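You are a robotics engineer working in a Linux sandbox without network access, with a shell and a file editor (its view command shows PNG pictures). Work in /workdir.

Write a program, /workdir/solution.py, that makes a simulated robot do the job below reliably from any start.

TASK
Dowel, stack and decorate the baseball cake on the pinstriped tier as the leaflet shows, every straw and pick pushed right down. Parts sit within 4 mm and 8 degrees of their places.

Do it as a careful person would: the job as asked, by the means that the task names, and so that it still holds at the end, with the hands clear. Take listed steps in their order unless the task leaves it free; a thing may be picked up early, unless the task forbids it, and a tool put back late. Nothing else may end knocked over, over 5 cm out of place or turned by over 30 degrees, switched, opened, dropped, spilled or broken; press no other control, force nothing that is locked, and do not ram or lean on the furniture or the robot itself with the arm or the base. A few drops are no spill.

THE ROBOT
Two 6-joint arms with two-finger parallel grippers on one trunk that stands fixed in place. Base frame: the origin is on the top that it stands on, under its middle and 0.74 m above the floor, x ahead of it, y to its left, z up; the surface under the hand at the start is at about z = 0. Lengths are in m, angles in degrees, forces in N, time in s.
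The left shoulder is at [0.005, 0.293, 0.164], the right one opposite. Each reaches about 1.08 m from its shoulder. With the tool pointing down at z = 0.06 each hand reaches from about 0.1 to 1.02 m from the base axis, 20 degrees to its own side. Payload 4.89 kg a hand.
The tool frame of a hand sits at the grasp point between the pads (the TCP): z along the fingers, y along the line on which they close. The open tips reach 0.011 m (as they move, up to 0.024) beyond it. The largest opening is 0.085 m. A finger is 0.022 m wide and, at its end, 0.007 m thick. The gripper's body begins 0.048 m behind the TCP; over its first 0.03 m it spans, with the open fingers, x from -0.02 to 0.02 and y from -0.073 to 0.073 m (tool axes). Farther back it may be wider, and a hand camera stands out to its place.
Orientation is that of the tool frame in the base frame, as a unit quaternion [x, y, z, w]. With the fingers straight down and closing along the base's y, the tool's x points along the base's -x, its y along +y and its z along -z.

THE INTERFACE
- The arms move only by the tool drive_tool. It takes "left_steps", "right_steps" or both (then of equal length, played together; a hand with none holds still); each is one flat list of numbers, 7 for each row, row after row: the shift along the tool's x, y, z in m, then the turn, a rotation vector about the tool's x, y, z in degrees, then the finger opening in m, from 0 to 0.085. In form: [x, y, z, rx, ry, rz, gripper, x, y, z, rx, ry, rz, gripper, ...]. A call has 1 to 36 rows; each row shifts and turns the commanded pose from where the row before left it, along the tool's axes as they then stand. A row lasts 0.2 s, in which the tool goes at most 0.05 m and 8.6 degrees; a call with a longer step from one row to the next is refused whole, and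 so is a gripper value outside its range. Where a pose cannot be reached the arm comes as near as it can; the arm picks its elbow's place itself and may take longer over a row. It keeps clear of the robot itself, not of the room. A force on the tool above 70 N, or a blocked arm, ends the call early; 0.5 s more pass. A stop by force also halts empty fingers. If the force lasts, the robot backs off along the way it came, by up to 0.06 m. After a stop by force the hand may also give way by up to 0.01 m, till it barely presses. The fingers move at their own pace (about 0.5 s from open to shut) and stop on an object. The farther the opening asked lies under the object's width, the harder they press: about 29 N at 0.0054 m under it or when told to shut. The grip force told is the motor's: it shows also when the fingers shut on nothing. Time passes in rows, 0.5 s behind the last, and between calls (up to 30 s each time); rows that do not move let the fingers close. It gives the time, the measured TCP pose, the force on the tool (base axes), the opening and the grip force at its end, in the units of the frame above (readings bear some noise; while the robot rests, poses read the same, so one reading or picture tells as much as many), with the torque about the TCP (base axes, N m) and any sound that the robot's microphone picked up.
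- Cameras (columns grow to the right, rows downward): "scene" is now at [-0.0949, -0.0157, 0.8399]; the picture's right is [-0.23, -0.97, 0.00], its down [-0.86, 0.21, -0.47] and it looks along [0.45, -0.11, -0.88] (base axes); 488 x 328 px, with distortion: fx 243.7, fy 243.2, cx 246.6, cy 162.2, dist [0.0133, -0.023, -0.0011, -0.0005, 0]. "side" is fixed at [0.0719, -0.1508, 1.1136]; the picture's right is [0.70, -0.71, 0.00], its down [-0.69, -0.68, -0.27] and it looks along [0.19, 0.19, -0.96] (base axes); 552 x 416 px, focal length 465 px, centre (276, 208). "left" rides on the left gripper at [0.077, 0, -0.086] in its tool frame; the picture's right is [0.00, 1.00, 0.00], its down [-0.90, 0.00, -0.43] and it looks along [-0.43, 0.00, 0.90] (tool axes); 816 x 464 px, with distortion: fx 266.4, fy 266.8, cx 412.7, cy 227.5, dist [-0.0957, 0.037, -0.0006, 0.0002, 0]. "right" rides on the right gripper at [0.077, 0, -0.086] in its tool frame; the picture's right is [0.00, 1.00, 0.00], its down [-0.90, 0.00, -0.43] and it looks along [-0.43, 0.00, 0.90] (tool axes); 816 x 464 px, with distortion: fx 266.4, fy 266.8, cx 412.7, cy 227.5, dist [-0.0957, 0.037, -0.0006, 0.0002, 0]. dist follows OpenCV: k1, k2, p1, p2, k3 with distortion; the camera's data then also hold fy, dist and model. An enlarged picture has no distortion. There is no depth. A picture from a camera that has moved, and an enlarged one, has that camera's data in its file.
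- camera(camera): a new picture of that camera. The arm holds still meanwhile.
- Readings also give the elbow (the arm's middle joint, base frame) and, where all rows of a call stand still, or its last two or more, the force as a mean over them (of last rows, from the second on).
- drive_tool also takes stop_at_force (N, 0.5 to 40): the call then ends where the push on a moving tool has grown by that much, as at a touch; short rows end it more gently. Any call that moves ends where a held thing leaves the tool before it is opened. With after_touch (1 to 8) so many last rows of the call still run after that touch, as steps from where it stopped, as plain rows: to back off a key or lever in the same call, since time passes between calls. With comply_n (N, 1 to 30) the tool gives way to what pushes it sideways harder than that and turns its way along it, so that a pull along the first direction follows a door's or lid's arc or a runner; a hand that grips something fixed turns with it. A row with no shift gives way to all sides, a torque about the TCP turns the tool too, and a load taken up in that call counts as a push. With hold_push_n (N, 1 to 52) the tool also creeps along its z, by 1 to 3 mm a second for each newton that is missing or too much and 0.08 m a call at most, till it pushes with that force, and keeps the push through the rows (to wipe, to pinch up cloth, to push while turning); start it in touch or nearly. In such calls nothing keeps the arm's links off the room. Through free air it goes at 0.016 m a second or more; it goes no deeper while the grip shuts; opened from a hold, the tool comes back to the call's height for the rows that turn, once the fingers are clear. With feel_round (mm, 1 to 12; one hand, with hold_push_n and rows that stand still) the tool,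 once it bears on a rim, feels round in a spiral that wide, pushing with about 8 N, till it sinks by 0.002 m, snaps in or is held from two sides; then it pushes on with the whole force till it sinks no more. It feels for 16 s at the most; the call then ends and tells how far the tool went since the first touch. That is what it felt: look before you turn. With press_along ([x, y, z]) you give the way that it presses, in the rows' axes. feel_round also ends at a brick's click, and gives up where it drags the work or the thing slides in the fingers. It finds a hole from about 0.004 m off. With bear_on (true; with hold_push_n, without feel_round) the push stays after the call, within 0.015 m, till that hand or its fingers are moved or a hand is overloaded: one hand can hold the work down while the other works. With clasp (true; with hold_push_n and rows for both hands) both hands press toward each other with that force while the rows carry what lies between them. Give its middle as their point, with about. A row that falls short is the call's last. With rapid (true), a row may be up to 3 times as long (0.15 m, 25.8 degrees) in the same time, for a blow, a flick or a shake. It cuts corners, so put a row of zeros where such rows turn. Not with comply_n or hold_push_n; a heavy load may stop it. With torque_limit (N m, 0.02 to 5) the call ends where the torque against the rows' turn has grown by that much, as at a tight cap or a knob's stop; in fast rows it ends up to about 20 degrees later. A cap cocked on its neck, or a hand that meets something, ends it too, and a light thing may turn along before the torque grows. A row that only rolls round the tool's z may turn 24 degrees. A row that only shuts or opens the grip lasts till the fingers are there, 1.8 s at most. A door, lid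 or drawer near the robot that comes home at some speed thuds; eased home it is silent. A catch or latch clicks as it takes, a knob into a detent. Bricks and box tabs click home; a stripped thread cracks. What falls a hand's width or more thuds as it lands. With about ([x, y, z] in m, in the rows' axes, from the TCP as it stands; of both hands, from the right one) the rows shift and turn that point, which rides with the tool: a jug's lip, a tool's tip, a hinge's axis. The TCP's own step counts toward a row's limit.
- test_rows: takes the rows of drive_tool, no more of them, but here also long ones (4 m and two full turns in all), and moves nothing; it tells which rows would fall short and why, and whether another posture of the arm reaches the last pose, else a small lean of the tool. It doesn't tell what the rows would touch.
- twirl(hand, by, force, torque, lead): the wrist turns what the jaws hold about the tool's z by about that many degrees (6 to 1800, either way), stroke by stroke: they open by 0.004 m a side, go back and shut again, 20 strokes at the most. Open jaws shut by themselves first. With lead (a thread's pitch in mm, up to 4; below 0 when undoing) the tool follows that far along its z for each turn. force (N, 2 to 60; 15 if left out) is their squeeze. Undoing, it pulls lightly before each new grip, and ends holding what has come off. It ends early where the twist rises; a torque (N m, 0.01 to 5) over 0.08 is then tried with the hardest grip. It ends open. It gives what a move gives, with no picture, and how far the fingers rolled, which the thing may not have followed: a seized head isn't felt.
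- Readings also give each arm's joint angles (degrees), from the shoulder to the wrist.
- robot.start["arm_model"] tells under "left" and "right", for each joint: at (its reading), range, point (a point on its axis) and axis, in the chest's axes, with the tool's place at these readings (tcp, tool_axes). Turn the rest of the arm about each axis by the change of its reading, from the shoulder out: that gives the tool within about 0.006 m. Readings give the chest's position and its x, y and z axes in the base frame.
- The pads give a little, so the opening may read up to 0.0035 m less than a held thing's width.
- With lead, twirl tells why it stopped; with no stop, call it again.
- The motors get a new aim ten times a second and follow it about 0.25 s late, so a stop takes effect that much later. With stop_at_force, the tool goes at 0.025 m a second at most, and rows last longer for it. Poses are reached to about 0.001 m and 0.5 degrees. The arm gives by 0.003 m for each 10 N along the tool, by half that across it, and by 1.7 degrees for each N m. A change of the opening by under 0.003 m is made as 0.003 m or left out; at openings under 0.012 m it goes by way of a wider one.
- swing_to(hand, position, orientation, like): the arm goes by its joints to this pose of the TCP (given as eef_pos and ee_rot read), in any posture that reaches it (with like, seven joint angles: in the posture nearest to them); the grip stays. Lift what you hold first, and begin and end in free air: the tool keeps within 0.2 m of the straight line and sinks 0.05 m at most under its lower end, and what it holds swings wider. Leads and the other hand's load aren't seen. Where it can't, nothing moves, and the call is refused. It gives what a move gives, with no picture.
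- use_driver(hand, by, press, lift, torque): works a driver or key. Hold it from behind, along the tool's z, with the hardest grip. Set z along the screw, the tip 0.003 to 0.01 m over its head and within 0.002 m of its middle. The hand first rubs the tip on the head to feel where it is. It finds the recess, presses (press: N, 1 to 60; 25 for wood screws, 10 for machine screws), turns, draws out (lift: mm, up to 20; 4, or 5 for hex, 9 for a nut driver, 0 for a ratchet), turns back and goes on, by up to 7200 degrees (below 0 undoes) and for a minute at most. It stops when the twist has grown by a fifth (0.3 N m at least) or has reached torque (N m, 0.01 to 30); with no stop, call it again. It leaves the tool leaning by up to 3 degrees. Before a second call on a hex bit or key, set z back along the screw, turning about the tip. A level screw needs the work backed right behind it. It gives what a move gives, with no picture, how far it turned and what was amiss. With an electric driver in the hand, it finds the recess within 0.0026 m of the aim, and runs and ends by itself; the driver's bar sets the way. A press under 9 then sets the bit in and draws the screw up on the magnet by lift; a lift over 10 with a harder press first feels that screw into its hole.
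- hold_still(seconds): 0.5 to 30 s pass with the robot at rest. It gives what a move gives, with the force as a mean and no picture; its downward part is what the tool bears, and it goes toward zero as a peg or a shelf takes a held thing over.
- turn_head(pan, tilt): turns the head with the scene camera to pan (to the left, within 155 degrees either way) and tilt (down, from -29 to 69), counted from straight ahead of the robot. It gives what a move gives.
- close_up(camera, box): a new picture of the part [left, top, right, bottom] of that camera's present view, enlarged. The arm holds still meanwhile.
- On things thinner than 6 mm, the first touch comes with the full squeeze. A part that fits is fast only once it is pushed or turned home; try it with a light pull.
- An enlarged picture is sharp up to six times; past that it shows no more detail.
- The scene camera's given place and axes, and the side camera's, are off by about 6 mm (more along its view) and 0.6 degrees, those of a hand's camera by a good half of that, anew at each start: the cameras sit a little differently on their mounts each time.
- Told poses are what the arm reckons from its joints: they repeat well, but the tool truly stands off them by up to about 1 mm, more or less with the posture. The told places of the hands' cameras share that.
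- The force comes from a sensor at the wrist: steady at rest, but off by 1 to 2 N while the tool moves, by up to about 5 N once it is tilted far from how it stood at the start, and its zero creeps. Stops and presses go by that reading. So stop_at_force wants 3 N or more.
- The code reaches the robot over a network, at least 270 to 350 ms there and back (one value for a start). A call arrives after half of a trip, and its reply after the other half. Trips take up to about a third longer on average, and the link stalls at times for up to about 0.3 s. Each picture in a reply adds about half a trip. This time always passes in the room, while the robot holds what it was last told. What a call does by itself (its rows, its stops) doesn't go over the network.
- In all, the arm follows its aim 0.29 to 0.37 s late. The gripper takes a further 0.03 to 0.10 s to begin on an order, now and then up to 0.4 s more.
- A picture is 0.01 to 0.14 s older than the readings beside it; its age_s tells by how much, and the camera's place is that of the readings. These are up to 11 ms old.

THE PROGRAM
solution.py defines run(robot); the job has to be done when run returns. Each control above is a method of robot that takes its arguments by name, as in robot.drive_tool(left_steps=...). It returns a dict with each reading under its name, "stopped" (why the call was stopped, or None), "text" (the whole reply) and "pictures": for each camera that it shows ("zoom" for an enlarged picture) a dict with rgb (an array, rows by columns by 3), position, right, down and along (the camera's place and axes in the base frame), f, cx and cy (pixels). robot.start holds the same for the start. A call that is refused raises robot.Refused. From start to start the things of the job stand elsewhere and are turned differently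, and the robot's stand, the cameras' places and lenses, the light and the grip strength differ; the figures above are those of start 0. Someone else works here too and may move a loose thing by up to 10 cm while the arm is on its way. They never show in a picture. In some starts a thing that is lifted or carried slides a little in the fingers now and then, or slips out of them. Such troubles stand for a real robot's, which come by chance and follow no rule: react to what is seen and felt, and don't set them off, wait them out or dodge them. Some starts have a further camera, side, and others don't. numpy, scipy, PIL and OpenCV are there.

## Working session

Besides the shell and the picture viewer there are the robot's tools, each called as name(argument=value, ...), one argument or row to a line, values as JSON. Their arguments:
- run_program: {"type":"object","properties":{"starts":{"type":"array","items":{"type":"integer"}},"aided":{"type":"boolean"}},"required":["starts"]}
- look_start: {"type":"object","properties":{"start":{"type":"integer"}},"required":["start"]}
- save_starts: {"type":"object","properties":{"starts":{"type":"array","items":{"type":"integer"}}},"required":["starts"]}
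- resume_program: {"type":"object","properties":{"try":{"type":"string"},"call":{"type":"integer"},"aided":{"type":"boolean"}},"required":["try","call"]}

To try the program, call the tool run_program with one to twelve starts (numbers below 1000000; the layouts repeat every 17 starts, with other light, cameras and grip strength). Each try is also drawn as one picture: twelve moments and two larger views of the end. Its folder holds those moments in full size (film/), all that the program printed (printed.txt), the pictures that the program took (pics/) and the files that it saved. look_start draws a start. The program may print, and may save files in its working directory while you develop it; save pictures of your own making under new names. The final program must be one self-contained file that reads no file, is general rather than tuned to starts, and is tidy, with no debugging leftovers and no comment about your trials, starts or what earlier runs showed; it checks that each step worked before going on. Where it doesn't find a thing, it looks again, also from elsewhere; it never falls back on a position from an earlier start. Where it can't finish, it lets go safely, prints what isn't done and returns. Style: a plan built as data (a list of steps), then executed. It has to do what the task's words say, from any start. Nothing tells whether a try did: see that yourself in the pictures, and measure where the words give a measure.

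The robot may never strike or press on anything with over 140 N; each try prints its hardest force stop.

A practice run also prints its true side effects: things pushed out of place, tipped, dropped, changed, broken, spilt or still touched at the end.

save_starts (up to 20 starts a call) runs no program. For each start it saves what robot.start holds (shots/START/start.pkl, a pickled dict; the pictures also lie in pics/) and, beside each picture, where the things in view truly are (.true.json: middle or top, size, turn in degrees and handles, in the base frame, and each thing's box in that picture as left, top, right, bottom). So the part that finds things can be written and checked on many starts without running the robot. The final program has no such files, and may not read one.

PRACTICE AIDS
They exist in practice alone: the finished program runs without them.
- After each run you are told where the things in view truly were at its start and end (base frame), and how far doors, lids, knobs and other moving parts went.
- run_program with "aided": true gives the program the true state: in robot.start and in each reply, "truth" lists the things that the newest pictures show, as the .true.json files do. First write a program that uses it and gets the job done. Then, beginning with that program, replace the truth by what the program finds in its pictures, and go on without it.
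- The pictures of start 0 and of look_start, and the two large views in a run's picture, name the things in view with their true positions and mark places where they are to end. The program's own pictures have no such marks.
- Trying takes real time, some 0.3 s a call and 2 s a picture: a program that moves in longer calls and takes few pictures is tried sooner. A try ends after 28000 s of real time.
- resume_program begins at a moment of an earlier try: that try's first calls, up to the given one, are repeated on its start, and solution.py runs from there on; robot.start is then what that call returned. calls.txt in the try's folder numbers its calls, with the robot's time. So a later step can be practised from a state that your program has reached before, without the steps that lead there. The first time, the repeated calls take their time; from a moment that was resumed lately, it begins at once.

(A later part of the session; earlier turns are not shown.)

```bash
cd /workdir && cat src/p3_motion.py src/p4_view.py
```

```text
# ---------------------------------------------------------------- moving

def eased(effort):
    """Where the rows end along a path, given the rows that it needs up to each of its points."""
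    count = int(np.ceil(effort[-1])) + 2
    rise = np.arange(1, count + 1)
    speed = np.minimum(np.minimum(rise, rise[::-1]), 3)
    return np.interp(np.cumsum(speed) / speed.sum() * effort[-1], effort,
                     np.linspace(0, 1, len(effort)))


def rotation_between(a, b):
    """The turn from axes a to axes b, as a rotation vector in a's axes (degrees)."""
    return Rotation.from_matrix(np.swapaxes(a, -1, -2) @ b).as_rotvec(degrees=True)


class Hand:
    """One arm with its gripper and camera."""

    def __init__(self, rig, name):
        self.rig, self.name, self.arm = rig, name, Arm(name)
        self.opening = float(np.clip(self.width, 0, 0.085))
        self.held = self.load = self.hold = None
        self.mount = np.zeros(6)
        self.grey = None

    def _read(self, key):
        return np.array(self.rig.state[f'{self.name}_{key}'], float)

    position = property(lambda self: self._read('eef_pos'))
    axes = property(lambda self: Rotation.from_quat(self._read('ee_rot')).as_matrix())
    joints = property(lambda self: np.delete(self._read('joint angles'), 2))
    force = property(lambda self: self._read('wrist_force'))
    width = property(lambda self: float(self._read('grip_width')))
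    squeeze = property(lambda self: float(self._read('grasp_force')))
    gripping = property(lambda self: self.squeeze > 2 and self.width > 0.003)
    partner = property(lambda self: next(h for h in self.rig.hands if h is not self))
    held_foot = property(lambda self: self.position + self.axes @ self.hold)

    def take(self, thing):
        """Notes that the thing now rides with this hand."""
        self.held, self.load = thing, thing.as_load(self.position, self.axes)
        self.note_foot(thing.foot)

    def note_foot(self, foot):
        self.hold = self.axes.T @ (foot - self.position)

    def release(self, opening):
        self.held = self.load = None
        self.grip(opening)

    def obstacle(self, joints=None):
        """The arm as balls, for the other arm to avoid."""
        centres, radii, _ = self.arm.body(self.joints if joints is None else joints,
                                          self.opening, self.load)
        return centres.reshape(-1, 3), np.tile(radii, len(centres))

    def space(self, ignore=(), partner=True):
        posts = [p for thing in self.rig.things if thing not in (*ignore, self.held) for p in thing.posts()]
        return Space(self.arm, self.rig.room, posts + [self.partner.arm.column()],
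                     self.partner.obstacle() if partner else None)

    def between(self, position, axes, shares):
        """Rows (position, axes, opening) at these shares of the straight way to a pose."""
        origin, first = self.position, self.axes
        twist = rotation_between(first, axes)
        return [(origin + share * (position - origin),
                 first @ Rotation.from_rotvec(share * twist, degrees=True).as_matrix(), self.opening)
                for share in shares]

    def along(self, path, pace=1.0):
        """Rows that follow a list of postures."""
        rows = []
        for a, b in zip(path, path[1:]):
            dense = np.linspace(a, b, 120)
            positions, axes = self.arm.poses(dense)
            steps = np.maximum.reduce([
                np.linalg.norm(np.diff(positions, axis=0), axis=1) / 0.045,
                np.linalg.norm(rotation_between(axes[:-1], axes[1:]), axis=1) / 8,
                np.full(119, abs(b - a).max() / 119 / 9 + 1e-9)])
            shares = eased(np.r_[0, np.cumsum(steps)] / pace)
            rows += [(*pose, self.opening) for pose in zip(*self.arm.poses(a + np.outer(shares, b - a)))]
        return rows

    def follow(self, rows, settle=2, **options):
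        """Drives through the rows; gives why it stopped early, or None."""
        return self.rig.drive({self: rows + rows[-1:] * settle}, **options)

    def line(self, position, axes=None, step=0.03, **options):
        axes = self.axes if axes is None else axes
        effort = max(np.linalg.norm(position - self.position) / step,
                     np.linalg.norm(rotation_between(self.axes, axes)) / 6, 1e-6)
        return self.follow(self.between(position, axes, eased(np.array([0, effort]))), **options)

    def check(self, stopped):
        """Raises if the held thing is gone, or if more than its sliding has stopped the move."""
        if self.held and not self.gripping:
            raise Trouble(f'the {self.held.kind} has slipped out')
        if stopped and 'left the tool' not in stopped:
            raise Trouble(stopped)

    def go(self, position, axes=None, step=0.03, **options):
        """Goes along a straight line through free air."""
        for _ in range(4):
            stopped = self.line(position, axes, step, **options)
            self.check(stopped)
            if not stopped:
                return

    def rise(self, height, step=0.03):
        self.go(self.position + height * UP, step=step)

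    def feel(self, position, axes=None, step=0.001, force=3):
        """Goes toward a place till it is there or touches something; tells whether it touched."""
        for _ in range(4):
            stopped = self.line(position, axes, step, stop_at_force=force)
            if not stopped or 'left the tool' not in stopped:
                break
            self.check(stopped)
        return bool(stopped)

    def way_to(self, joints, ignore=(), partner=True):
        return self.space(ignore, partner).route(self.joints, joints, self.opening, self.load)

    def travel(self, joints, ignore=(), pace=1.0, shoo=True):
        """Goes to a posture by a free way; with `shoo` the other arm makes way if it has to."""
        for _ in range(4):
            path, slack = self.way_to(joints, ignore)
            if shoo and slack < -0.003:
                alone, better = self.way_to(joints, ignore, partner=False)
                if better > slack + 0.002:
                    self.partner.make_way(densely(alone)[::-3])
                    path, slack = self.way_to(joints, ignore)
            if path is None:
                raise Trouble(f'no free way for the {self.name} arm')
            self.check(self.follow(self.along(path, pace)))
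            if np.linalg.norm(self.arm.poses(joints)[0][0] - self.position) < 0.004:
                return
        raise Trouble(f'the {self.name} arm falls short of its goal')

    def grip(self, opening):
        self.opening = float(opening)
        return self.follow([(self.position, self.axes, self.opening)], settle=1)

    def rest_postures(self):
        grid = itertools.product(range(-60, 101, 16), (-50, -35, -20, -5, 10), (30, 55, 80, 105, 125))
        joints = np.array([(q1, q2, q3, q2 + q3, 90, np.clip(self.joints[5], -90, 90))
                           for q1, q2, q3 in grid], float)
        positions = self.arm.poses(joints)[0]
        reach = np.linalg.norm((positions * self.arm.mirror - Arm.SHOULDER)[:, :2], axis=1)
        ahead = Arm.UPPER * np.sin(np.radians(joints[:, 1])) + Arm.FORE * np.sin(np.radians(joints[:, 3]))
        return joints[(positions[:, 2] > 0.38) & (reach > 0.2) & (ahead > 0.04)]

    def make_way(self, postures):
        """Moves clear of these postures of the other arm, if it is in their way."""
        self.keep_clear(*self.partner.obstacle(postures))

    def keep_clear(self, *needed):
        """Goes to a rest posture away from these balls (centres, radii), if the arm is near them."""
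        def room_left(joints):
            centres, radii, _ = self.arm.body(joints, self.opening)
            return np.array([gap_between(c, radii, *needed).min() for c in centres])

        now = room_left(self.joints)[0]
        if now > 0.06:
            return
        space, rests = self.space(), self.rest_postures()
        floor = np.minimum(space.gaps(self.joints, self.opening)[0], 0.015) - 0.001
        rests = rests[(space.gaps(rests, self.opening) >= floor).all(1)]
        rests = rests[space.shoulder_gap(self.joints[0], rests[:, 0]) >= min(floor[HOUSING], 0.005)]
        room = room_left(rests)
        merit = np.minimum(room, 0.06) * 10 + np.minimum(room, 0.15) - abs(rests - self.joints).max(1) * 5e-4
        for index in [i for i in np.argsort(-merit) if room[i] > now + 0.005][:8]:
            path, _ = self.way_to(rests[index])
            if path is not None:
                self.check(self.follow(self.along(path)))
                return


class Rig:
    """The robot, its newest readings, and what it knows of the bench."""

    def __init__(self, robot):
        self.robot, self.state = robot, dict(robot.start)
        self.room, self.things = Room(), []
        self.lenses = robot.start['pictures']
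        self.left, self.right = self.hands = Hand(self, 'left'), Hand(self, 'right')

    def call(self, control, **arguments):
        try:
            reply = getattr(self.robot, control)(**arguments)
        except self.robot.Refused as refusal:
            raise Trouble(f'{control} refused: {refusal}') from refusal
        self.state.update(reply)
        return reply

    def drive(self, moves, **options):
        """Plays rows of poses for one hand or both; gives why it stopped early, or None."""
        count, steps = max(map(len, moves.values())), {}
        for hand, rows in moves.items():
            position, axes, steps[hand] = hand.position, hand.axes, []
            for goal, goal_axes, opening in rows + rows[-1:] * (count - len(rows)):
                steps[hand].append([*(axes.T @ (goal - position)),
                                    *rotation_between(axes, goal_axes), opening])
                position, axes = goal, goal_axes
        for first in range(0, count, 36):
            chunk = {f'{hand.name}_steps': np.round(rows[first:first + 36], 6).ravel().tolist()
                     for hand, rows in steps.items()}
            stopped = self.call('drive_tool', **chunk, **options)['stopped']
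            if stopped:
                return stopped
        return None

    def all(self, kind, placed=None):
        return [t for t in self.things if t.kind == kind and placed in (None, t.placed)]

    def riders(self, thing):
        """Everything that the thing carries."""
        return [r for t in self.things if t.on is thing for r in (t, *self.riders(t))]

    def shift(self, thing, seen):
        """Notes that the thing, with all that it carries, stands as seen."""
        old, twist = thing.foot, seen.yaw - thing.yaw
        for moved in (thing, *self.riders(thing)):
            moved.foot = seen.foot + turn('z', twist) @ (moved.foot - old)
            moved.yaw += twist

    def the(self, kind):
        found = self.all(kind)
        if not found:
            raise Trouble(f'the {kind} has not been found')
        return found[0]


# ---------------------------------------------------------------- choosing how to stand

ROUND_YAWS = np.arange(0.0, 360.0, 10.0)
TILTS = (0, -8, 8, -16, 16, -24, 24, -32, 32)


@dataclass
class Visit:
    """An upright stroke of the tool, with what the camera has to see from its top."""
    spot: np.ndarray            # TCP at the lower end
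    rise: float
    opening: float
    sights: list                # points that must be in view from the top
    ignore: list = field(default_factory=list)
    onto: Thing = None          # the finger tips may come right down to this thing
    aside: float = 0.0          # the TCP stands this far from the spot toward the camera's side
    back: float = 0.0           # and this far back along the fingers
    unseen: list = ()           # further things that do not count as hiding the sights

    def tcp(self, axes):
        return self.spot + self.aside * unit(axes[..., 0] * [1, 1, 0]) - self.back * axes[..., 2]

    def postures(self, arm, axes):
        """Joint angles by orientation and level."""
        levels = self.tcp(axes)[:, None] + np.outer(np.linspace(0, self.rise, 3), UP)
        return arm.solve(levels.reshape(-1, 3), np.repeat(axes, 3, axis=0)).reshape(len(axes), 3, 6)

    def costs(self, hand, axes, partner=True):
        """For each orientation: 0 with room to spare, rising as it gets tight; inf if blocked."""
        joints = self.postures(hand.arm, axes)
        space = hand.space(self.ignore, partner)
        shoulder = space.shoulder_gap(hand.joints[0], joints[:, 0, 0])
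        if self.onto:
            space = hand.space([*self.ignore, self.onto], partner)
            space.posts += [(x, y, r, foot, top - 0.016, 0) for x, y, r, foot, top, _ in self.onto.posts()]
        gap = space.gaps(joints.reshape(-1, 6), self.opening).reshape(len(axes), 3, -1).min(1)
        gap[:, HOUSING] = np.minimum(gap[:, HOUSING], shoulder)
        cost = ((np.maximum(0.015 - gap, 0) / 0.005) ** 2).sum(1)
        cost += np.maximum(30 - joints[:, :, 2].min(1), 0) / 10
        cost += np.maximum(abs(joints[:, :, 5]).max(1) - 155, 0) / 10
        cost[(gap < LEAST_GAP + 0.0005).any(1)] = np.inf
        space = hand.space([*self.ignore, *self.unseen], partner)
        for index in np.flatnonzero(np.isfinite(cost)):
            camera = self.tcp(axes[index]) + self.rise * UP + axes[index] @ CAMERA
            if not in_sight(space, joints[index, -1], camera, self.sights):
                cost[index] += 8
        return np.where(np.isfinite(cost), cost, np.inf)


def in_sight(space, joints, camera, targets):
    """Whether neither a thing nor an arm stands between the camera and the targets."""
    if not len(targets):
        return True
    rays = np.concatenate([np.linspace(camera, target, 24)[2:-2] for target in targets])
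    centres, radii, groups = space.arm.body(joints, 0.0)
    arms = [(centres[0, groups <= UPPER_ARM], radii[groups <= UPPER_ARM])]
    arms += [space.other] if space.other is not None else []
    return (gap_to_posts(rays, space.posts).min() > 0.004
            and all(gap_between(rays, 0.0, *balls).min() > 0.005 for balls in arms))


@dataclass
class Job:
    """Taking a thing and setting it down, with the ways to hold the tool that suit it."""
    pick: Visit
    place: Visit
    yaws: tuple = tuple(ROUND_YAWS)     # of the tool when it takes the thing
    turns: list = None                  # from there to setting it down; None for any
    tilts: tuple = TILTS
    tilt_axis: str = 'y'
    yaw_costs: tuple = 0.0

    def axes(self, yaws, tilt):
        return np.array([fingers_down(yaw) for yaw in yaws]) @ turn(self.tilt_axis, tilt)


@dataclass
class Stance:
    """How one hand does a job."""
    job: Job
    hand: Hand
    cost: float
    pick_axes: np.ndarray
    place_axes: np.ndarray

    picking = property(lambda self: self.job.pick.postures(self.hand.arm, self.pick_axes[None])[0])
    placing = property(lambda self: self.job.place.postures(self.hand.arm, self.place_axes[None])[0])


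def best_stance(hand, job, partner):
    """The hand's cheapest stance for the job, or None."""
    best = None
    for tilt in job.tilts:
        if best and best.cost <= abs(tilt) / 12:
            break
        pick_axes = job.axes(job.yaws, tilt)
        pick_cost = job.pick.costs(hand, pick_axes, partner) + job.yaw_costs
        if not np.isfinite(pick_cost).any():
            continue
        place_axes = job.axes(ROUND_YAWS if job.turns is None else np.add.outer(job.turns, job.yaws).ravel(), tilt)
        cost = pick_cost[:, None] + job.place.costs(hand, place_axes, partner) + abs(tilt) / 12
        if job.turns is not None:
            cost[np.tile(np.eye(len(job.yaws)) == 0, len(job.turns))] = np.inf
        rolls = [np.nan_to_num(visit.postures(hand.arm, axes)[:, 0, 5])
                 for visit, axes in ((job.pick, pick_axes), (job.place, place_axes))]
        cost += (abs(rolls[0] - hand.joints[5])[:, None] + abs(rolls[0][:, None] - rolls[1])) / 400
        i, j = np.unravel_index(np.argmin(cost), cost.shape)
        if np.isfinite(cost[i, j]) and (best is None or cost[i, j] < best.cost):
            best = Stance(job, hand, cost[i, j], pick_axes[i], place_axes[j])
    return best


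def least_cost(rig, job):
    stances = filter(None, (best_stance(hand, job, partner=False) for hand in rig.hands))
    return min((stance.cost for stance in stances), default=np.inf)


def choose_stance(rig, job):
    """Chooses the hand and its stance, and has the other arm make way for it."""
    stances = filter(None, (best_stance(hand, job, partner=False) for hand in rig.hands))
    for stance in sorted(stances, key=lambda s: s.cost + 3 * s.hand.arm.distance(job.pick.spot)):
        hand, picking, placing = stance.hand, stance.picking, stance.placing
        hand.partner.make_way(np.concatenate([picking, placing, np.linspace(picking[-1], placing[-1], 8),
                                              np.linspace(hand.joints, picking[-1], 6)]))
        stance = best_stance(hand, job, partner=True)
        if stance and hand.way_to(stance.picking[-1], partner=False)[0] is not None:
            note('stance', hand.name, round(stance.cost, 1), round(np.degrees(np.arccos(-stance.pick_axes[2, 2]))))  # dev
            return stance
    raise Trouble('no arm can get there')


# ---------------------------------------------------------------- cameras

CAMERA_AXES = np.array([[0.0, 1.0, 0.0], [-0.902, 0.0, -0.432], [-0.432, 0.0, 0.902]])
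CLEAR_RAY = np.array([-np.sin(np.radians(10)), 0.0, np.cos(np.radians(10))])
TONES = np.array([[1 / 3, 1 / 3, 1 / 3], [1, 0, -1], [-0.5, 1, -0.5]], np.float32)
LIGHT, WARM, GREEN = range(3)


class View:
    """A hand camera's picture, with its geometry corrected by what is known of the mount."""

    def __init__(self, picture, hand):
        self.rgb = np.ascontiguousarray(picture['rgb'])
        self.focus = np.array([picture['f'], picture.get('fy', picture['f'])], float)
        self.middle = np.array([picture['cx'], picture['cy']], float)
        self.lens = np.array(picture.get('dist', np.zeros(5)), float)
        self.told = (np.array(picture['position'], float),
                     np.array([picture['right'], picture['down'], picture['along']], float))
        self.tcp, self.name = hand.position, hand.name  # dev
        self.tool, self.grey = hand.axes, hand.grey
        self.remount(hand.mount)

    @cached_property
    def _logs(self):
        return np.log(cv2.GaussianBlur(self.rgb.astype(np.float32), (0, 0), 0.7) + 10) @ TONES.T

    def measure_grey(self):
        """The tones of the bench, from a wide picture's part that is clear of the fingers."""
        return np.median(self._logs[:len(self.rgb) * 5 // 9], axis=(0, 1))

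    @cached_property
    def tones(self):
        """Brightness, warmth and greenness, as log ratios to the bench's grey."""
        return self._logs - self.grey

    def slopes(self, blur):
        """How the tones change to the right and downward, over one blur width."""
        smooth = cv2.GaussianBlur(self.tones * np.float32([1, 1, 1.5]), (0, 0), blur)
        return [slope * blur for slope in np.gradient(smooth, axis=(1, 0))]

    def remount(self, mount):
        """Applies a shift (m) and a turn (rad) of the camera, both in the tool's axes."""
        self.origin = self.told[0] + self.tool @ mount[:3]
        self.axes = self.told[1] @ Rotation.from_rotvec(self.tool @ mount[3:]).as_matrix().T

    def project(self, points):
        local = (np.asarray(points, float) - self.origin) @ self.axes.T
        flat = local[..., :2] / np.maximum(local[..., 2:], 1e-3)
        square = np.minimum((flat ** 2).sum(-1, keepdims=True), 4.0)
        return self.middle + self.focus * flat * (1 + self.lens[0] * square + self.lens[1] * square ** 2)

    def rays(self, pixels):
        bent = flat = (np.asarray(pixels, float) - self.middle) / self.focus
        for _ in range(8):
            square = (flat ** 2).sum(-1, keepdims=True)
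            flat = bent / (1 + self.lens[0] * square + self.lens[1] * square ** 2)
        return flat @ self.axes[:2] + self.axes[2]

    def on_level(self, pixels, z):
        rays = self.rays(pixels)
        return self.origin + rays * (z - self.origin[2]) / rays[..., 2:]

    def pixel_size(self, point):
        return float((point - self.origin) @ self.axes[2] / self.focus[0])

    def holds(self, points, border=2):
        pixels = self.project(points)
        return ((pixels >= border) & (pixels < np.array(self.rgb.shape[1::-1]) - border)).all(-1)

    def clear_of_fingers(self, points):
        local = (points - self.origin) @ self.tool
        return local[..., 0] > -0.66 * local[..., 2]

    def sample(self, image, points):
        """The values of an image of this view where the points appear."""
        pixels = self.project(points).astype(np.float32)
        flat = pixels.reshape(-1, 2)
        table = np.resize(flat, (len(flat) // 1000 + 1, 1000, 2))
        values = cv2.remap(image, table, None, cv2.INTER_LINEAR, borderMode=cv2.BORDER_REPLICATE)
        return values.reshape(-1, *image.shape[2:])[:len(flat)].reshape(*pixels.shape[:-1], *image.shape[2:])


def picture(hand):
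    return View(hand.rig.call('camera', camera=hand.name)['pictures'][hand.name], hand)


def close_up(hand, points, margin):
    """An enlarged picture that holds the points and `margin` metres around them."""
    lens = hand.rig.lenses[hand.name]
    axes = CAMERA_AXES @ hand.axes.T
    wide = View(dict(lens, position=hand.position + hand.axes @ CAMERA,
                     right=axes[0], down=axes[1], along=axes[2]), hand)
    points = np.atleast_2d(points)
    pixels, pad = wide.project(points), margin / wide.pixel_size(points.mean(0))
    low, high = pixels.min(0) - pad, pixels.max(0) + pad
    size = np.array(wide.rgb.shape[1::-1], float)
    box = size * np.clip(((high - low) / size).max(), 1 / 6, 1)
    corner = np.clip((low + high - box) / 2, 0, size - box)
    return zoom(hand, [*corner, *(corner + box)])


def zoom(hand, box):
    reply = hand.rig.call('close_up', camera=hand.name, box=[int(round(v)) for v in box])
    return View(reply['pictures']['zoom'], hand)


def viewpoint(hand, target, distance, yaws, tilts, ignore, partner):
    """The cheapest posture that has the target in the part of the picture clear of the fingers."""
    best = (np.inf, None)
    for rank, tilt in enumerate(tilts):
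        if best[0] <= rank:
            break
        offset = -fingers_down(0, tilt) @ (CAMERA + distance * CLEAR_RAY)
        visit = Visit(target + offset[2] * UP, 0.0, hand.opening, [target], aside=offset[0], unseen=ignore)
        axes = np.array([fingers_down(yaw, tilt) for yaw in yaws])
        joints = visit.postures(hand.arm, axes)[:, 0]
        cost = visit.costs(hand, axes, partner) + rank + np.nan_to_num(abs(joints - hand.joints)).max(1) / 100
        if cost.min() < best[0]:
            best = (cost.min(), joints[cost.argmin()])
    return best


def go_and_look(hands, target, distance, yaws=ROUND_YAWS, tilts=(10, 20, 0, 30, -10, 42, -22), ignore=()):
    """Takes one of the hands to where its camera sees the target; gives that hand."""
    options = [(*viewpoint(hand, target, distance, yaws, tilts, ignore, False), hand) for hand in hands]
    for cost, joints, hand in sorted(options, key=lambda option: option[0] + 6 * option[2].arm.distance(target)):
        if np.isfinite(cost):
            hand.partner.make_way(np.linspace(hand.joints, joints, 8))
            cost, joints = viewpoint(hand, target, distance, yaws, tilts, ignore, True)
        if np.isfinite(cost):
            hand.travel(joints)
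            return hand
    raise Trouble('no camera can get there')
```

```bash
cd /workdir && cat src/p5_find.py
```

```text
# ---------------------------------------------------------------- finding things

SURE = {'base': 0.7, 'grass': 0.5, 'ball': 0.65, 'rack': 0.45}
YAW_SEARCH = {'base': (360, 2), 'grass': (120, 4), 'ball': (180, 6), 'rack': (180, 2)}
BORDER = ([(x, y) for x in np.linspace(-0.9, 0.9, 10) for y in (1, -1)]
          + [(x, y) for x in (1, -1) for y in np.linspace(-0.8, 0.8, 6)])


def ramp(value, low, high):
    return np.clip((value - low) / (high - low), 0, 1)


def on_ball(arc, side, outward=0.0):
    """A point by one of the ball's two seams, `arc` degrees from the top toward the front."""
    latitude = np.radians(24 + arc ** 2 / 550) + outward / BALL_RADIUS
    arc = np.radians(arc)
    return BALL_MIDDLE * UP + (BALL_RADIUS + 0.0005) * np.array(
        [np.cos(latitude) * np.sin(arc), side * np.sin(latitude), np.cos(latitude) * np.cos(arc)])


def dark_spots(view, point, size):
    """How much darker each pixel is than the surroundings of a spot of this size."""
    pixels = size / view.pixel_size(point)
    shrink = min(1.0, 15 / pixels)
    light = view.tones[..., LIGHT]
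    small = cv2.resize(light, None, fx=shrink, fy=shrink, interpolation=cv2.INTER_AREA)
    kernel = cv2.getStructuringElement(cv2.MORPH_ELLIPSE, (int(pixels * shrink) | 1,) * 2)
    around = cv2.resize(cv2.morphologyEx(small, cv2.MORPH_CLOSE, kernel), light.shape[::-1])
    return ramp(around - light, 0.08, 0.45)


def redness(view, point, blur):
    """How much redder each pixel is than the ball's icing around it."""
    green, pixel = view.tones[..., GREEN], view.pixel_size(point)
    around = cv2.blur(np.clip(green, -0.02, 0.05), (int(0.02 / pixel),) * 2)
    return ramp(around - cv2.GaussianBlur(green, (0, 0), max(blur / pixel - 0.7, 0.3)), 0.005, 0.00006 / blur + 0.01)


def probes(view, kind, middle, stacked):
    """What a thing looks like: (image, heights, points in its frame, weight).

    The least of the image's values at those heights counts, as a mean over the points."""
    light, warm, green = np.moveaxis(view.tones, -1, 0)
    if kind == 'rack':
        wood = ramp(np.hypot(warm, green), 0.15, 0.33) * (warm > -0.2) * (green < 0.45)
        inside, outside = ([(x * (RACK_SIZE[0] / 2 + gap), y * (RACK_SIZE[1] / 2 + gap)) for x, y in BORDER]
                           for gap in (-0.004, 0.005))
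        spine = [(x, 0) for x in np.linspace(-0.08, 0.08, 9)]
        return [(wood, (0, RACK_TOP), inside, 0.7), (wood, (RACK_TOP,), spine, 0.3),
                (wood, (0, RACK_TOP), outside, -0.8)]
    top = TOPS[kind]
    dark = dark_spots(view, middle + top * UP, 0.024)
    if kind == 'grass':
        plain = 1 - ramp(green, 0.25, 0.45) * (1 - dark)
        holes = GRASS_HOLES + ([] if stacked or middle[2] > 0 else [np.zeros(3)])
        return [(np.maximum(dark, plain), (top,), holes, 1),
                (plain, (top,), ring(0.05, range(0, 360, 30)), -1),
                (plain, (top,), ring(0.03, (0, 120, 240)) + ring(0.016, range(0, 360, 60)), -1)]
    plain = 1 - ramp(np.hypot(warm - 0.12, green), 0.4, 0.25) * ramp(light, -0.7, -0.4) * (1 - dark)
    if kind == 'base':
        between = ring(0.086, (16, -16, 48, -48, 80, -80, 105, -105, 150, -150, 180))
        found = [(dark, (top,), CANDLE_HOLES + PENNANT_HOLES, 1 if stacked else 0.6),
                 (plain, (top,), between, -1)]
        return found if stacked else found + [(dark, (top,), STRAW_HOLES + [np.zeros(3)], 0.4),
                                              (plain, (top,), ring(0.062, range(0, 360, 30)), -0.5)]
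    red = redness(view, middle + top * UP, 0.002)
    found = [(dark, (top,), [np.zeros(3)], 0.3), (plain, (top,), ring(0.01, range(0, 360, 45)), -0.5)]
    for arc in (5, 16, 27, 38):
        for outward, weight in ((0, 0.175), (0.01, -0.08), (-0.01, -0.08)):
            points = [on_ball(way * arc, side, outward) for way in (1, -1) for side in (1, -1)]
            found.append((red if weight > 0 else np.maximum(red, plain), (points[0][2],), points, weight))
    return found


def search(view, kind, middle, reach, stacked=False, count=1):
    """The best matches for a thing within `reach` of a place, as (score, thing)."""
    step = 0.002
    pad = int(0.115 / step)
    size = (np.broadcast_to(reach, 2) / step).astype(int)
    xs, ys = (step * np.arange(-n - pad, n + pad + 1) for n in size)
    grid = middle + np.stack([*np.meshgrid(xs, ys, indexing='ij'), np.zeros((len(xs), len(ys)))], -1)
    layers = []
    for image, heights, points, weight in probes(view, kind, middle, stacked):
        level = np.min([view.sample(np.float32(image), grid + z * UP) * view.holds(grid + z * UP)
                        for z in heights], axis=0)
        layers.append((cv2.GaussianBlur(level, (0, 0), 0.6) * np.float32(weight / len(points)),
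                       np.array(points)[:, :2]))
    rows, columns = 2 * size + 1
    best, best_yaw = np.full((rows, columns), -np.inf, np.float32), np.zeros((rows, columns))
    for yaw in range(0, *YAW_SEARCH[kind]):
        total = np.zeros((rows, columns), np.float32)
        for level, points in layers:
            for i, j in np.rint(points @ turn('z', yaw)[:2, :2].T / step).astype(int) + pad:
                total += level[i:i + rows, j:j + columns]
        best_yaw[total > best] = yaw
        best = np.maximum(best, total)
    found = []
    for _ in range(count):
        i, j = np.unravel_index(best.argmax(), best.shape)
        found.append((float(best[i, j]), Thing(kind, grid[i + pad, j + pad], best_yaw[i, j])))
        best[max(i - 35, 0):i + 35, max(j - 35, 0):j + 35] = -np.inf
    return found


# ---------------------------------------------------------------- measuring by edges

@dataclass
class Outline:
    """Points on edges of a thing, the edges' directions there, and their weights."""
    points: np.ndarray
    tangents: np.ndarray
    weights: np.ndarray


def joined(*outlines):
    return Outline(*map(np.concatenate, zip(*map(astuple, outlines))))


def arc(centre, radius, angles=range(0, 360, 12), weight=1.0):
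    spokes = np.array(ring(1.0, angles))
    return Outline(centre + radius * spokes, np.cross(UP, spokes), np.full(len(spokes), weight / len(spokes)))


def edge(start, end, count=20, weight=1.0):
    return Outline(np.linspace(start, end, count + 2)[1:-1], np.tile(unit(end - start), (count, 1)),
                   np.full(count, weight / count))


class Edges:
    """Scores outlines against a picture."""

    def __init__(self, view, point, blur):
        self.view = view
        self.slopes = view.slopes(max(blur / view.pixel_size(point), 0.6))

    def score(self, outline, shifts=np.zeros((1, 1, 3))):
        """How well the outline lies on edges (0 to 1) after each set of shifts of its points."""
        view, points = self.view, outline.points + shifts
        along = unit(view.project(outline.points + 1e-4 * outline.tangents) - view.project(outline.points))
        right, down = (view.sample(slope, points) for slope in self.slopes)
        across = np.linalg.norm(right * along[:, 1:] - down * along[:, :1], axis=-1)
        lengthwise = np.linalg.norm(right * along[:, :1] + down * along[:, 1:], axis=-1)
        strength = np.sqrt(np.minimum(across, 0.5)) * 2 * np.maximum(across - lengthwise, 0) / (across + 0.01)
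        return (strength * view.holds(points)) @ outline.weights / outline.weights.sum()

    def slide(self, outline, reach, step, axes=np.eye(3)[:2]):
        """The shift along the axes that fits the outline best, and its score."""
        centre = np.zeros(3)
        for reach, step in ((reach, step), (step, step / 4)):
            ticks = np.arange(-reach, reach + step / 2, step)
            shifts = centre + np.array(list(itertools.product(ticks, repeat=len(axes)))) @ axes
            scores = self.score(outline, shifts[:, None])
            centre = shifts[scores.argmax()]
        return centre, float(scores.max())


def hole_outline(centre, radius):
    return joined(arc(centre, radius + CHAMFER), arc(centre - CHAMFER * UP, radius))


def holes_of(kind):
    """A tier's holes as (place in its frame, radius)."""
    if kind == 'base':
        return ([(hole, WIDE_HOLE) for hole in STRAW_HOLES]
                + [(hole, NARROW_HOLE) for hole in CANDLE_HOLES + PENNANT_HOLES])
    return [(hole, WIDE_HOLE) for hole in GRASS_HOLES] if kind == 'grass' else [(np.zeros(3), NARROW_HOLE)]


def sight_holes(view, tier, holes, reach=0.004):
    """Those of the tier's holes that the picture shows, as (place in its frame, place seen)."""
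    top = TOPS[tier.kind]
    edges, seen = Edges(view, tier.point((0, 0, top)), 0.0003), []
    for local, radius in holes:
        expected = tier.point(local, top)
        if view.holds(expected, 10):
            shift, score = edges.slide(hole_outline(expected, radius), reach, 0.0004)
            if score > 0.3:
                seen.append((local, expected + shift))
    return seen


def fit_tier(view, tier, reach=0.004, filled=()):
    """The tier as its free holes in the picture place it, or None; a single hole keeps the yaw."""
    holes = [hole for hole in holes_of(tier.kind) if not any(apart(hole[0], place) < 0.01 for place in filled)]
    seen = sight_holes(view, tier, holes, reach)
    while len(seen) >= np.clip(len(holes), 1, 3):
        local, found = (np.array(points) @ [1, 1j, 0] for points in zip(*seen))
        twist = np.vdot(local - local.mean(), found - found.mean()) or np.exp(1j * np.radians(tier.yaw))
        centres = found - local * twist / abs(twist)
        errors = abs(centres - centres.mean())
        if errors.max() < 0.001:
            foot = np.array([centres.mean().real, centres.mean().imag, tier.foot[2]])
            return replace(tier, foot=foot, yaw=float(np.angle(twist, deg=True)))
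        del seen[errors.argmax()]
    return None


def fit_ball_yaw(view, ball):
    """The ball's yaw, from its stitches: they are chevrons that all point to its back."""
    red = np.float32(redness(view, ball.point((0, 0, BALL_TOP)), 0.0005))
    stitches = np.array([on_ball(-5.0 + 10.55 * index + 1.35 * abs(arm), side, arm * 0.001)
                         for index in range(-3, 5) for side in (1, -1) for arm in (-2.2, -1.2, 1.2, 2.2)])
    yaws = ball.yaw + np.r_[np.arange(-8, 8, 0.5), np.arange(172, 188, 0.5)]
    scores = np.array([view.sample(red, ball.foot + stitches @ turn('z', yaw).T).mean() for yaw in yaws])
    return yaws[scores.argmax()]


def rack_outline(view, rack):
    corners = [rack.point((x * RACK_SIZE[0] / 2, y * RACK_SIZE[1] / 2, 0))
               for x, y in ((1, 1), (-1, 1), (-1, -1), (1, -1), (1, 1))]
    sides = list(zip(corners, corners[1:]))
    return joined(*(edge(a + RACK_TOP * UP, b + RACK_TOP * UP) for a, b in sides),
                  *(edge(a, b) for a, b in sides if np.cross(b - a, view.origin - a)[2] < 0))


def fit_rack(view, rack):
    """The rack as the edges of its top place it."""
    edges, fits = Edges(view, rack.foot, 0.0008), []
    for yaw in rack.yaw + np.arange(-4, 4.1, 0.5):
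        shift, score = edges.slide(rack_outline(view, replace(rack, yaw=yaw)), 0.006, 0.001)
        fits.append((score, yaw, tuple(rack.foot + shift)))
    _, yaw, foot = max(fits)
    return replace(rack, foot=np.array(foot), yaw=yaw)


def colour_of(kind, tones):
    """How well the tones fit the colour of a kind of stick."""
    _, warm, green = np.moveaxis(tones, -1, 0)
    if kind == 'long straw':
        return ramp(warm, 0.25, -0.3)
    if kind in ('short straw', 'red pennant'):
        return ramp(green, -0.08, -0.3) * ramp(warm, *((1.0, 0.7) if kind == 'short straw' else (0.4, 0.7)))
    if kind == 'rod':
        return ramp(abs(warm - 0.45), 0.3, 0.15) * ramp(green, 0.04, 0.07)
    if kind == 'candle':
        return ramp(warm, 0.6, 0.9) * ramp(abs(green - 0.07), 0.2, 0.12)
    return ramp(warm, 0.5, 0.8) * ramp(green, 0.13, 0.28)


def likeness(views, stick):
    """How well the pictures show the stick's colour where the stick would be."""
    points = np.array([stick.point(local) for local in STICKS[stick.kind].coloured])
    points = points + np.array([np.zeros(3)] + ring(0.0025, range(0, 360, 60)))[:, None]
    values = [colour_of(stick.kind, view.sample(view.tones, points)).mean(1).max()
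              for view in views if view.holds(points).all()]
    return np.mean(values) if values else 0.0


def read_rack(views, rack, kinds):
    """Deals the kinds out to the rack's slots by their colours; gives the fit and the sticks."""
    def best(kind, slot):
        yaws = rack.yaw + np.arange(0, STICKS[kind].flat or 1, 90)
        options = [Thing(kind, rack.point(slot, STICKS[kind].racked), yaw, rack) for yaw in yaws]
        return max(((likeness(views, stick), stick) for stick in options), key=lambda pair: pair[0])

    table = {kind: [best(kind, slot) for slot in SLOTS] for kind in set(kinds)}
    scores = np.array([[score for score, _ in table[kind]] for kind in kinds])
    rows, slots = linear_sum_assignment(-scores)
    return scores[rows, slots].mean(), [table[kinds[row]][slot][1] for row, slot in zip(rows, slots)]


def fit_mount(views, base):
    """How a hand's camera sits on its mount, from pictures of the base tier's holes."""
    sightings = []
    for view in views:
        score, tier = search(view, 'base', base.foot, 0.03)[0]
        seen = sight_holes(view, tier, holes_of('base')) if score > SURE['base'] else []
        if len(seen) >= 5:
            sightings.append((view, np.array([local for local, _ in seen]),
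                              view.project([place for _, place in seen])))
    if len(sightings) < len(views) - 1:
        return None

    def errors(guess):
        tier, out = Thing('base', at_height(guess[6:8], 0), np.degrees(guess[8])), []
        for view, holes, pixels in sightings:
            view.remount(guess[:6])
            places = tier.foot + holes @ turn('z', tier.yaw).T
            out.append((view.on_level(pixels, BASE_TOP) - places)[:, :2].ravel() / 0.0003)
        return np.concatenate(out + [guess[:3] / 0.004, guess[3:6] / 0.006])

    fit = least_squares(errors, np.r_[np.zeros(6), base.foot[:2], np.radians(base.yaw)], x_scale=0.001)
    return fit.x[:6] if np.std(fit.fun[:-6]) < 1.5 else None


def shaft(view, top, radius, low, high, weight):
    """Both sides of an upright cylinder, between two heights counted from `top`."""
    side = radius * unit(np.cross(UP, top - view.origin))
    return joined(*(edge(top + low * UP + way * side, top + high * UP + way * side, 12, weight / 2)
                    for way in (1, -1)))


def head_outline(view, stick):
    """The edges around a stick's upper end."""
    top = stick.point((0, 0, STICKS[stick.kind].length))
    far = heading(top - view.origin) + np.arange(-80, 81, 10)
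    if 'straw' in stick.kind:
        return joined(arc(top, 0.006), arc(top, 0.0052, weight=0.6), shaft(view, top, 0.006, -0.022, 0, 1))
    if stick.kind == 'rod':
        return joined(arc(top, 0.0037, weight=1.5), shaft(view, top, 0.006, -0.04, -0.006, 1))
    if stick.kind == 'candle':
        return joined(arc(top, 0.0045, weight=0.7), arc(top - 0.004 * UP, 0.0064, far),
                      shaft(view, top, 0.0064, -0.026, -0.004, 1))
    if stick.kind != 'star':
        flag = [edge(stick.point((0.004, y, 0.134)), stick.point((0.03, y, 0.127)), 8, 0.2)
                for y in (0.0013, -0.0013)]
        return joined(arc(top, 0.003, weight=1.5), shaft(view, top, 0.003, -0.03, 0, 1), *flag)
    rim = [(radius * np.sin(angle), 0.06 + radius * np.cos(angle))
           for radius, angle in zip((0.022, 0.0095) * 3, np.radians(np.arange(-72, 73, 36)))]
    faces = [[stick.point((x, y, z)) for x, z in rim] for y in (0.004, -0.004)]
    return joined(*(edge(a, b, 6, 2) for a, b in list(zip(*faces))[::2]),
                  *(edge(a, b, 6) for face in faces for a, b in zip(face, face[1:])))


def fit_stick(view, stick, reach=0.008):
    """The stick as its upper end in a close picture places it, and how sure that is."""
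    outline = head_outline(view, stick)
    shift, score = Edges(view, outline.points[0], 0.0003).slide(outline, reach, 0.0004)
    return replace(stick, foot=stick.foot + shift), score


def fit_tip(view, tip, radius, reach=0.006):
    """Where the lower end of a held stick is, taking its height as known; None if it is unclear."""
    edges = Edges(view, tip, 0.0002)
    away = unit(at_height(tip - view.origin, 0))
    side = np.cross(UP, away)
    shift, score = edges.slide(shaft(view, tip, radius, radius, 4.5 * radius, 1), reach, 0.0002, side[None])
    ticks = np.arange(reach, -reach, -0.0001)
    end = arc(tip + shift, radius, heading(-away) + np.arange(-50, 51, 5))
    scores = edges.score(end, np.outer(ticks, away)[:, None])
    peaks = find_peaks(scores, height=max(0.15, 0.3 * scores.max()), prominence=0.1, distance=8)[0]
    note('tip', round(score, 2), [(round(ticks[i] * 1000, 1), round(scores[i], 2)) for i in peaks], round(shift @ side * 1000, 1))  # dev
    if score < 0.15 or not len(peaks):
        return None
    return tip + shift + ticks[peaks[0]] * away


def fit_hole(view, hole, radius, tip, stem, reach=0.005):
    """Where a hole is that a held stick partly hides; None if it is unclear."""
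    outline = hole_outline(hole, radius)
    rays = view.origin - outline.points
    shaft_points = outline.points + rays / rays[:, 2:] * np.linspace(0, 0.05, 50)[:, None, None] \
        + rays / rays[:, 2:] * (tip[2] - hole[2])
    hidden = (np.linalg.norm((shaft_points - tip)[..., :2], axis=-1) < stem + 0.0005).any(0)
    outline.weights = outline.weights * np.where(hidden, 0.05, 1)
    shift, score = Edges(view, hole, 0.0003).slide(outline, reach, 0.0004)
    note('hole', round(score, 2), (shift[:2] * 1000).round(1), round(hidden.mean(), 2))  # dev
    return hole + shift if score > 0.4 else None


def straw_pride(view, straw):
    """How far a straw stands out of its hole, by how far its colour reaches; None if it is not there."""
    ray = straw.top - view.origin
    away, spans = unit(at_height(ray, 0)), np.arange(0.002, 0.024, 0.0002)
    points = straw.top + np.outer(spans, away)[:, None] + np.outer((-0.001, 0, 0.001), np.cross(UP, away))
    coloured = colour_of(straw.kind, view.sample(view.tones, points)).mean(1) > 0.5
    if coloured.sum() < 3:
        return None
    return (spans[coloured][-1] - STICKS[straw.kind].stem) * -ray[2] / (ray @ away)


def first_line(views, outline, axis, reach):
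    """How far a straight outline goes along an axis till it lies on an edge, or None."""
    ticks = np.arange(0, reach, 0.002)
    shifts = np.outer(ticks, axis)[:, None]
    scores = np.max([Edges(view, outline.points.mean(0) + axis * reach / 2, 0.0015).score(outline, shifts)
                     * view.clear_of_fingers(outline.points + shifts).mean(1) for view in views], axis=0)
    peaks = find_peaks(scores, height=max(0.12, 0.55 * scores.max()))[0]
    note('line', axis, [(round(ticks[i], 3), round(scores[i], 2)) for i in peaks])  # dev
    return ticks[peaks[0]] if len(peaks) else None
```

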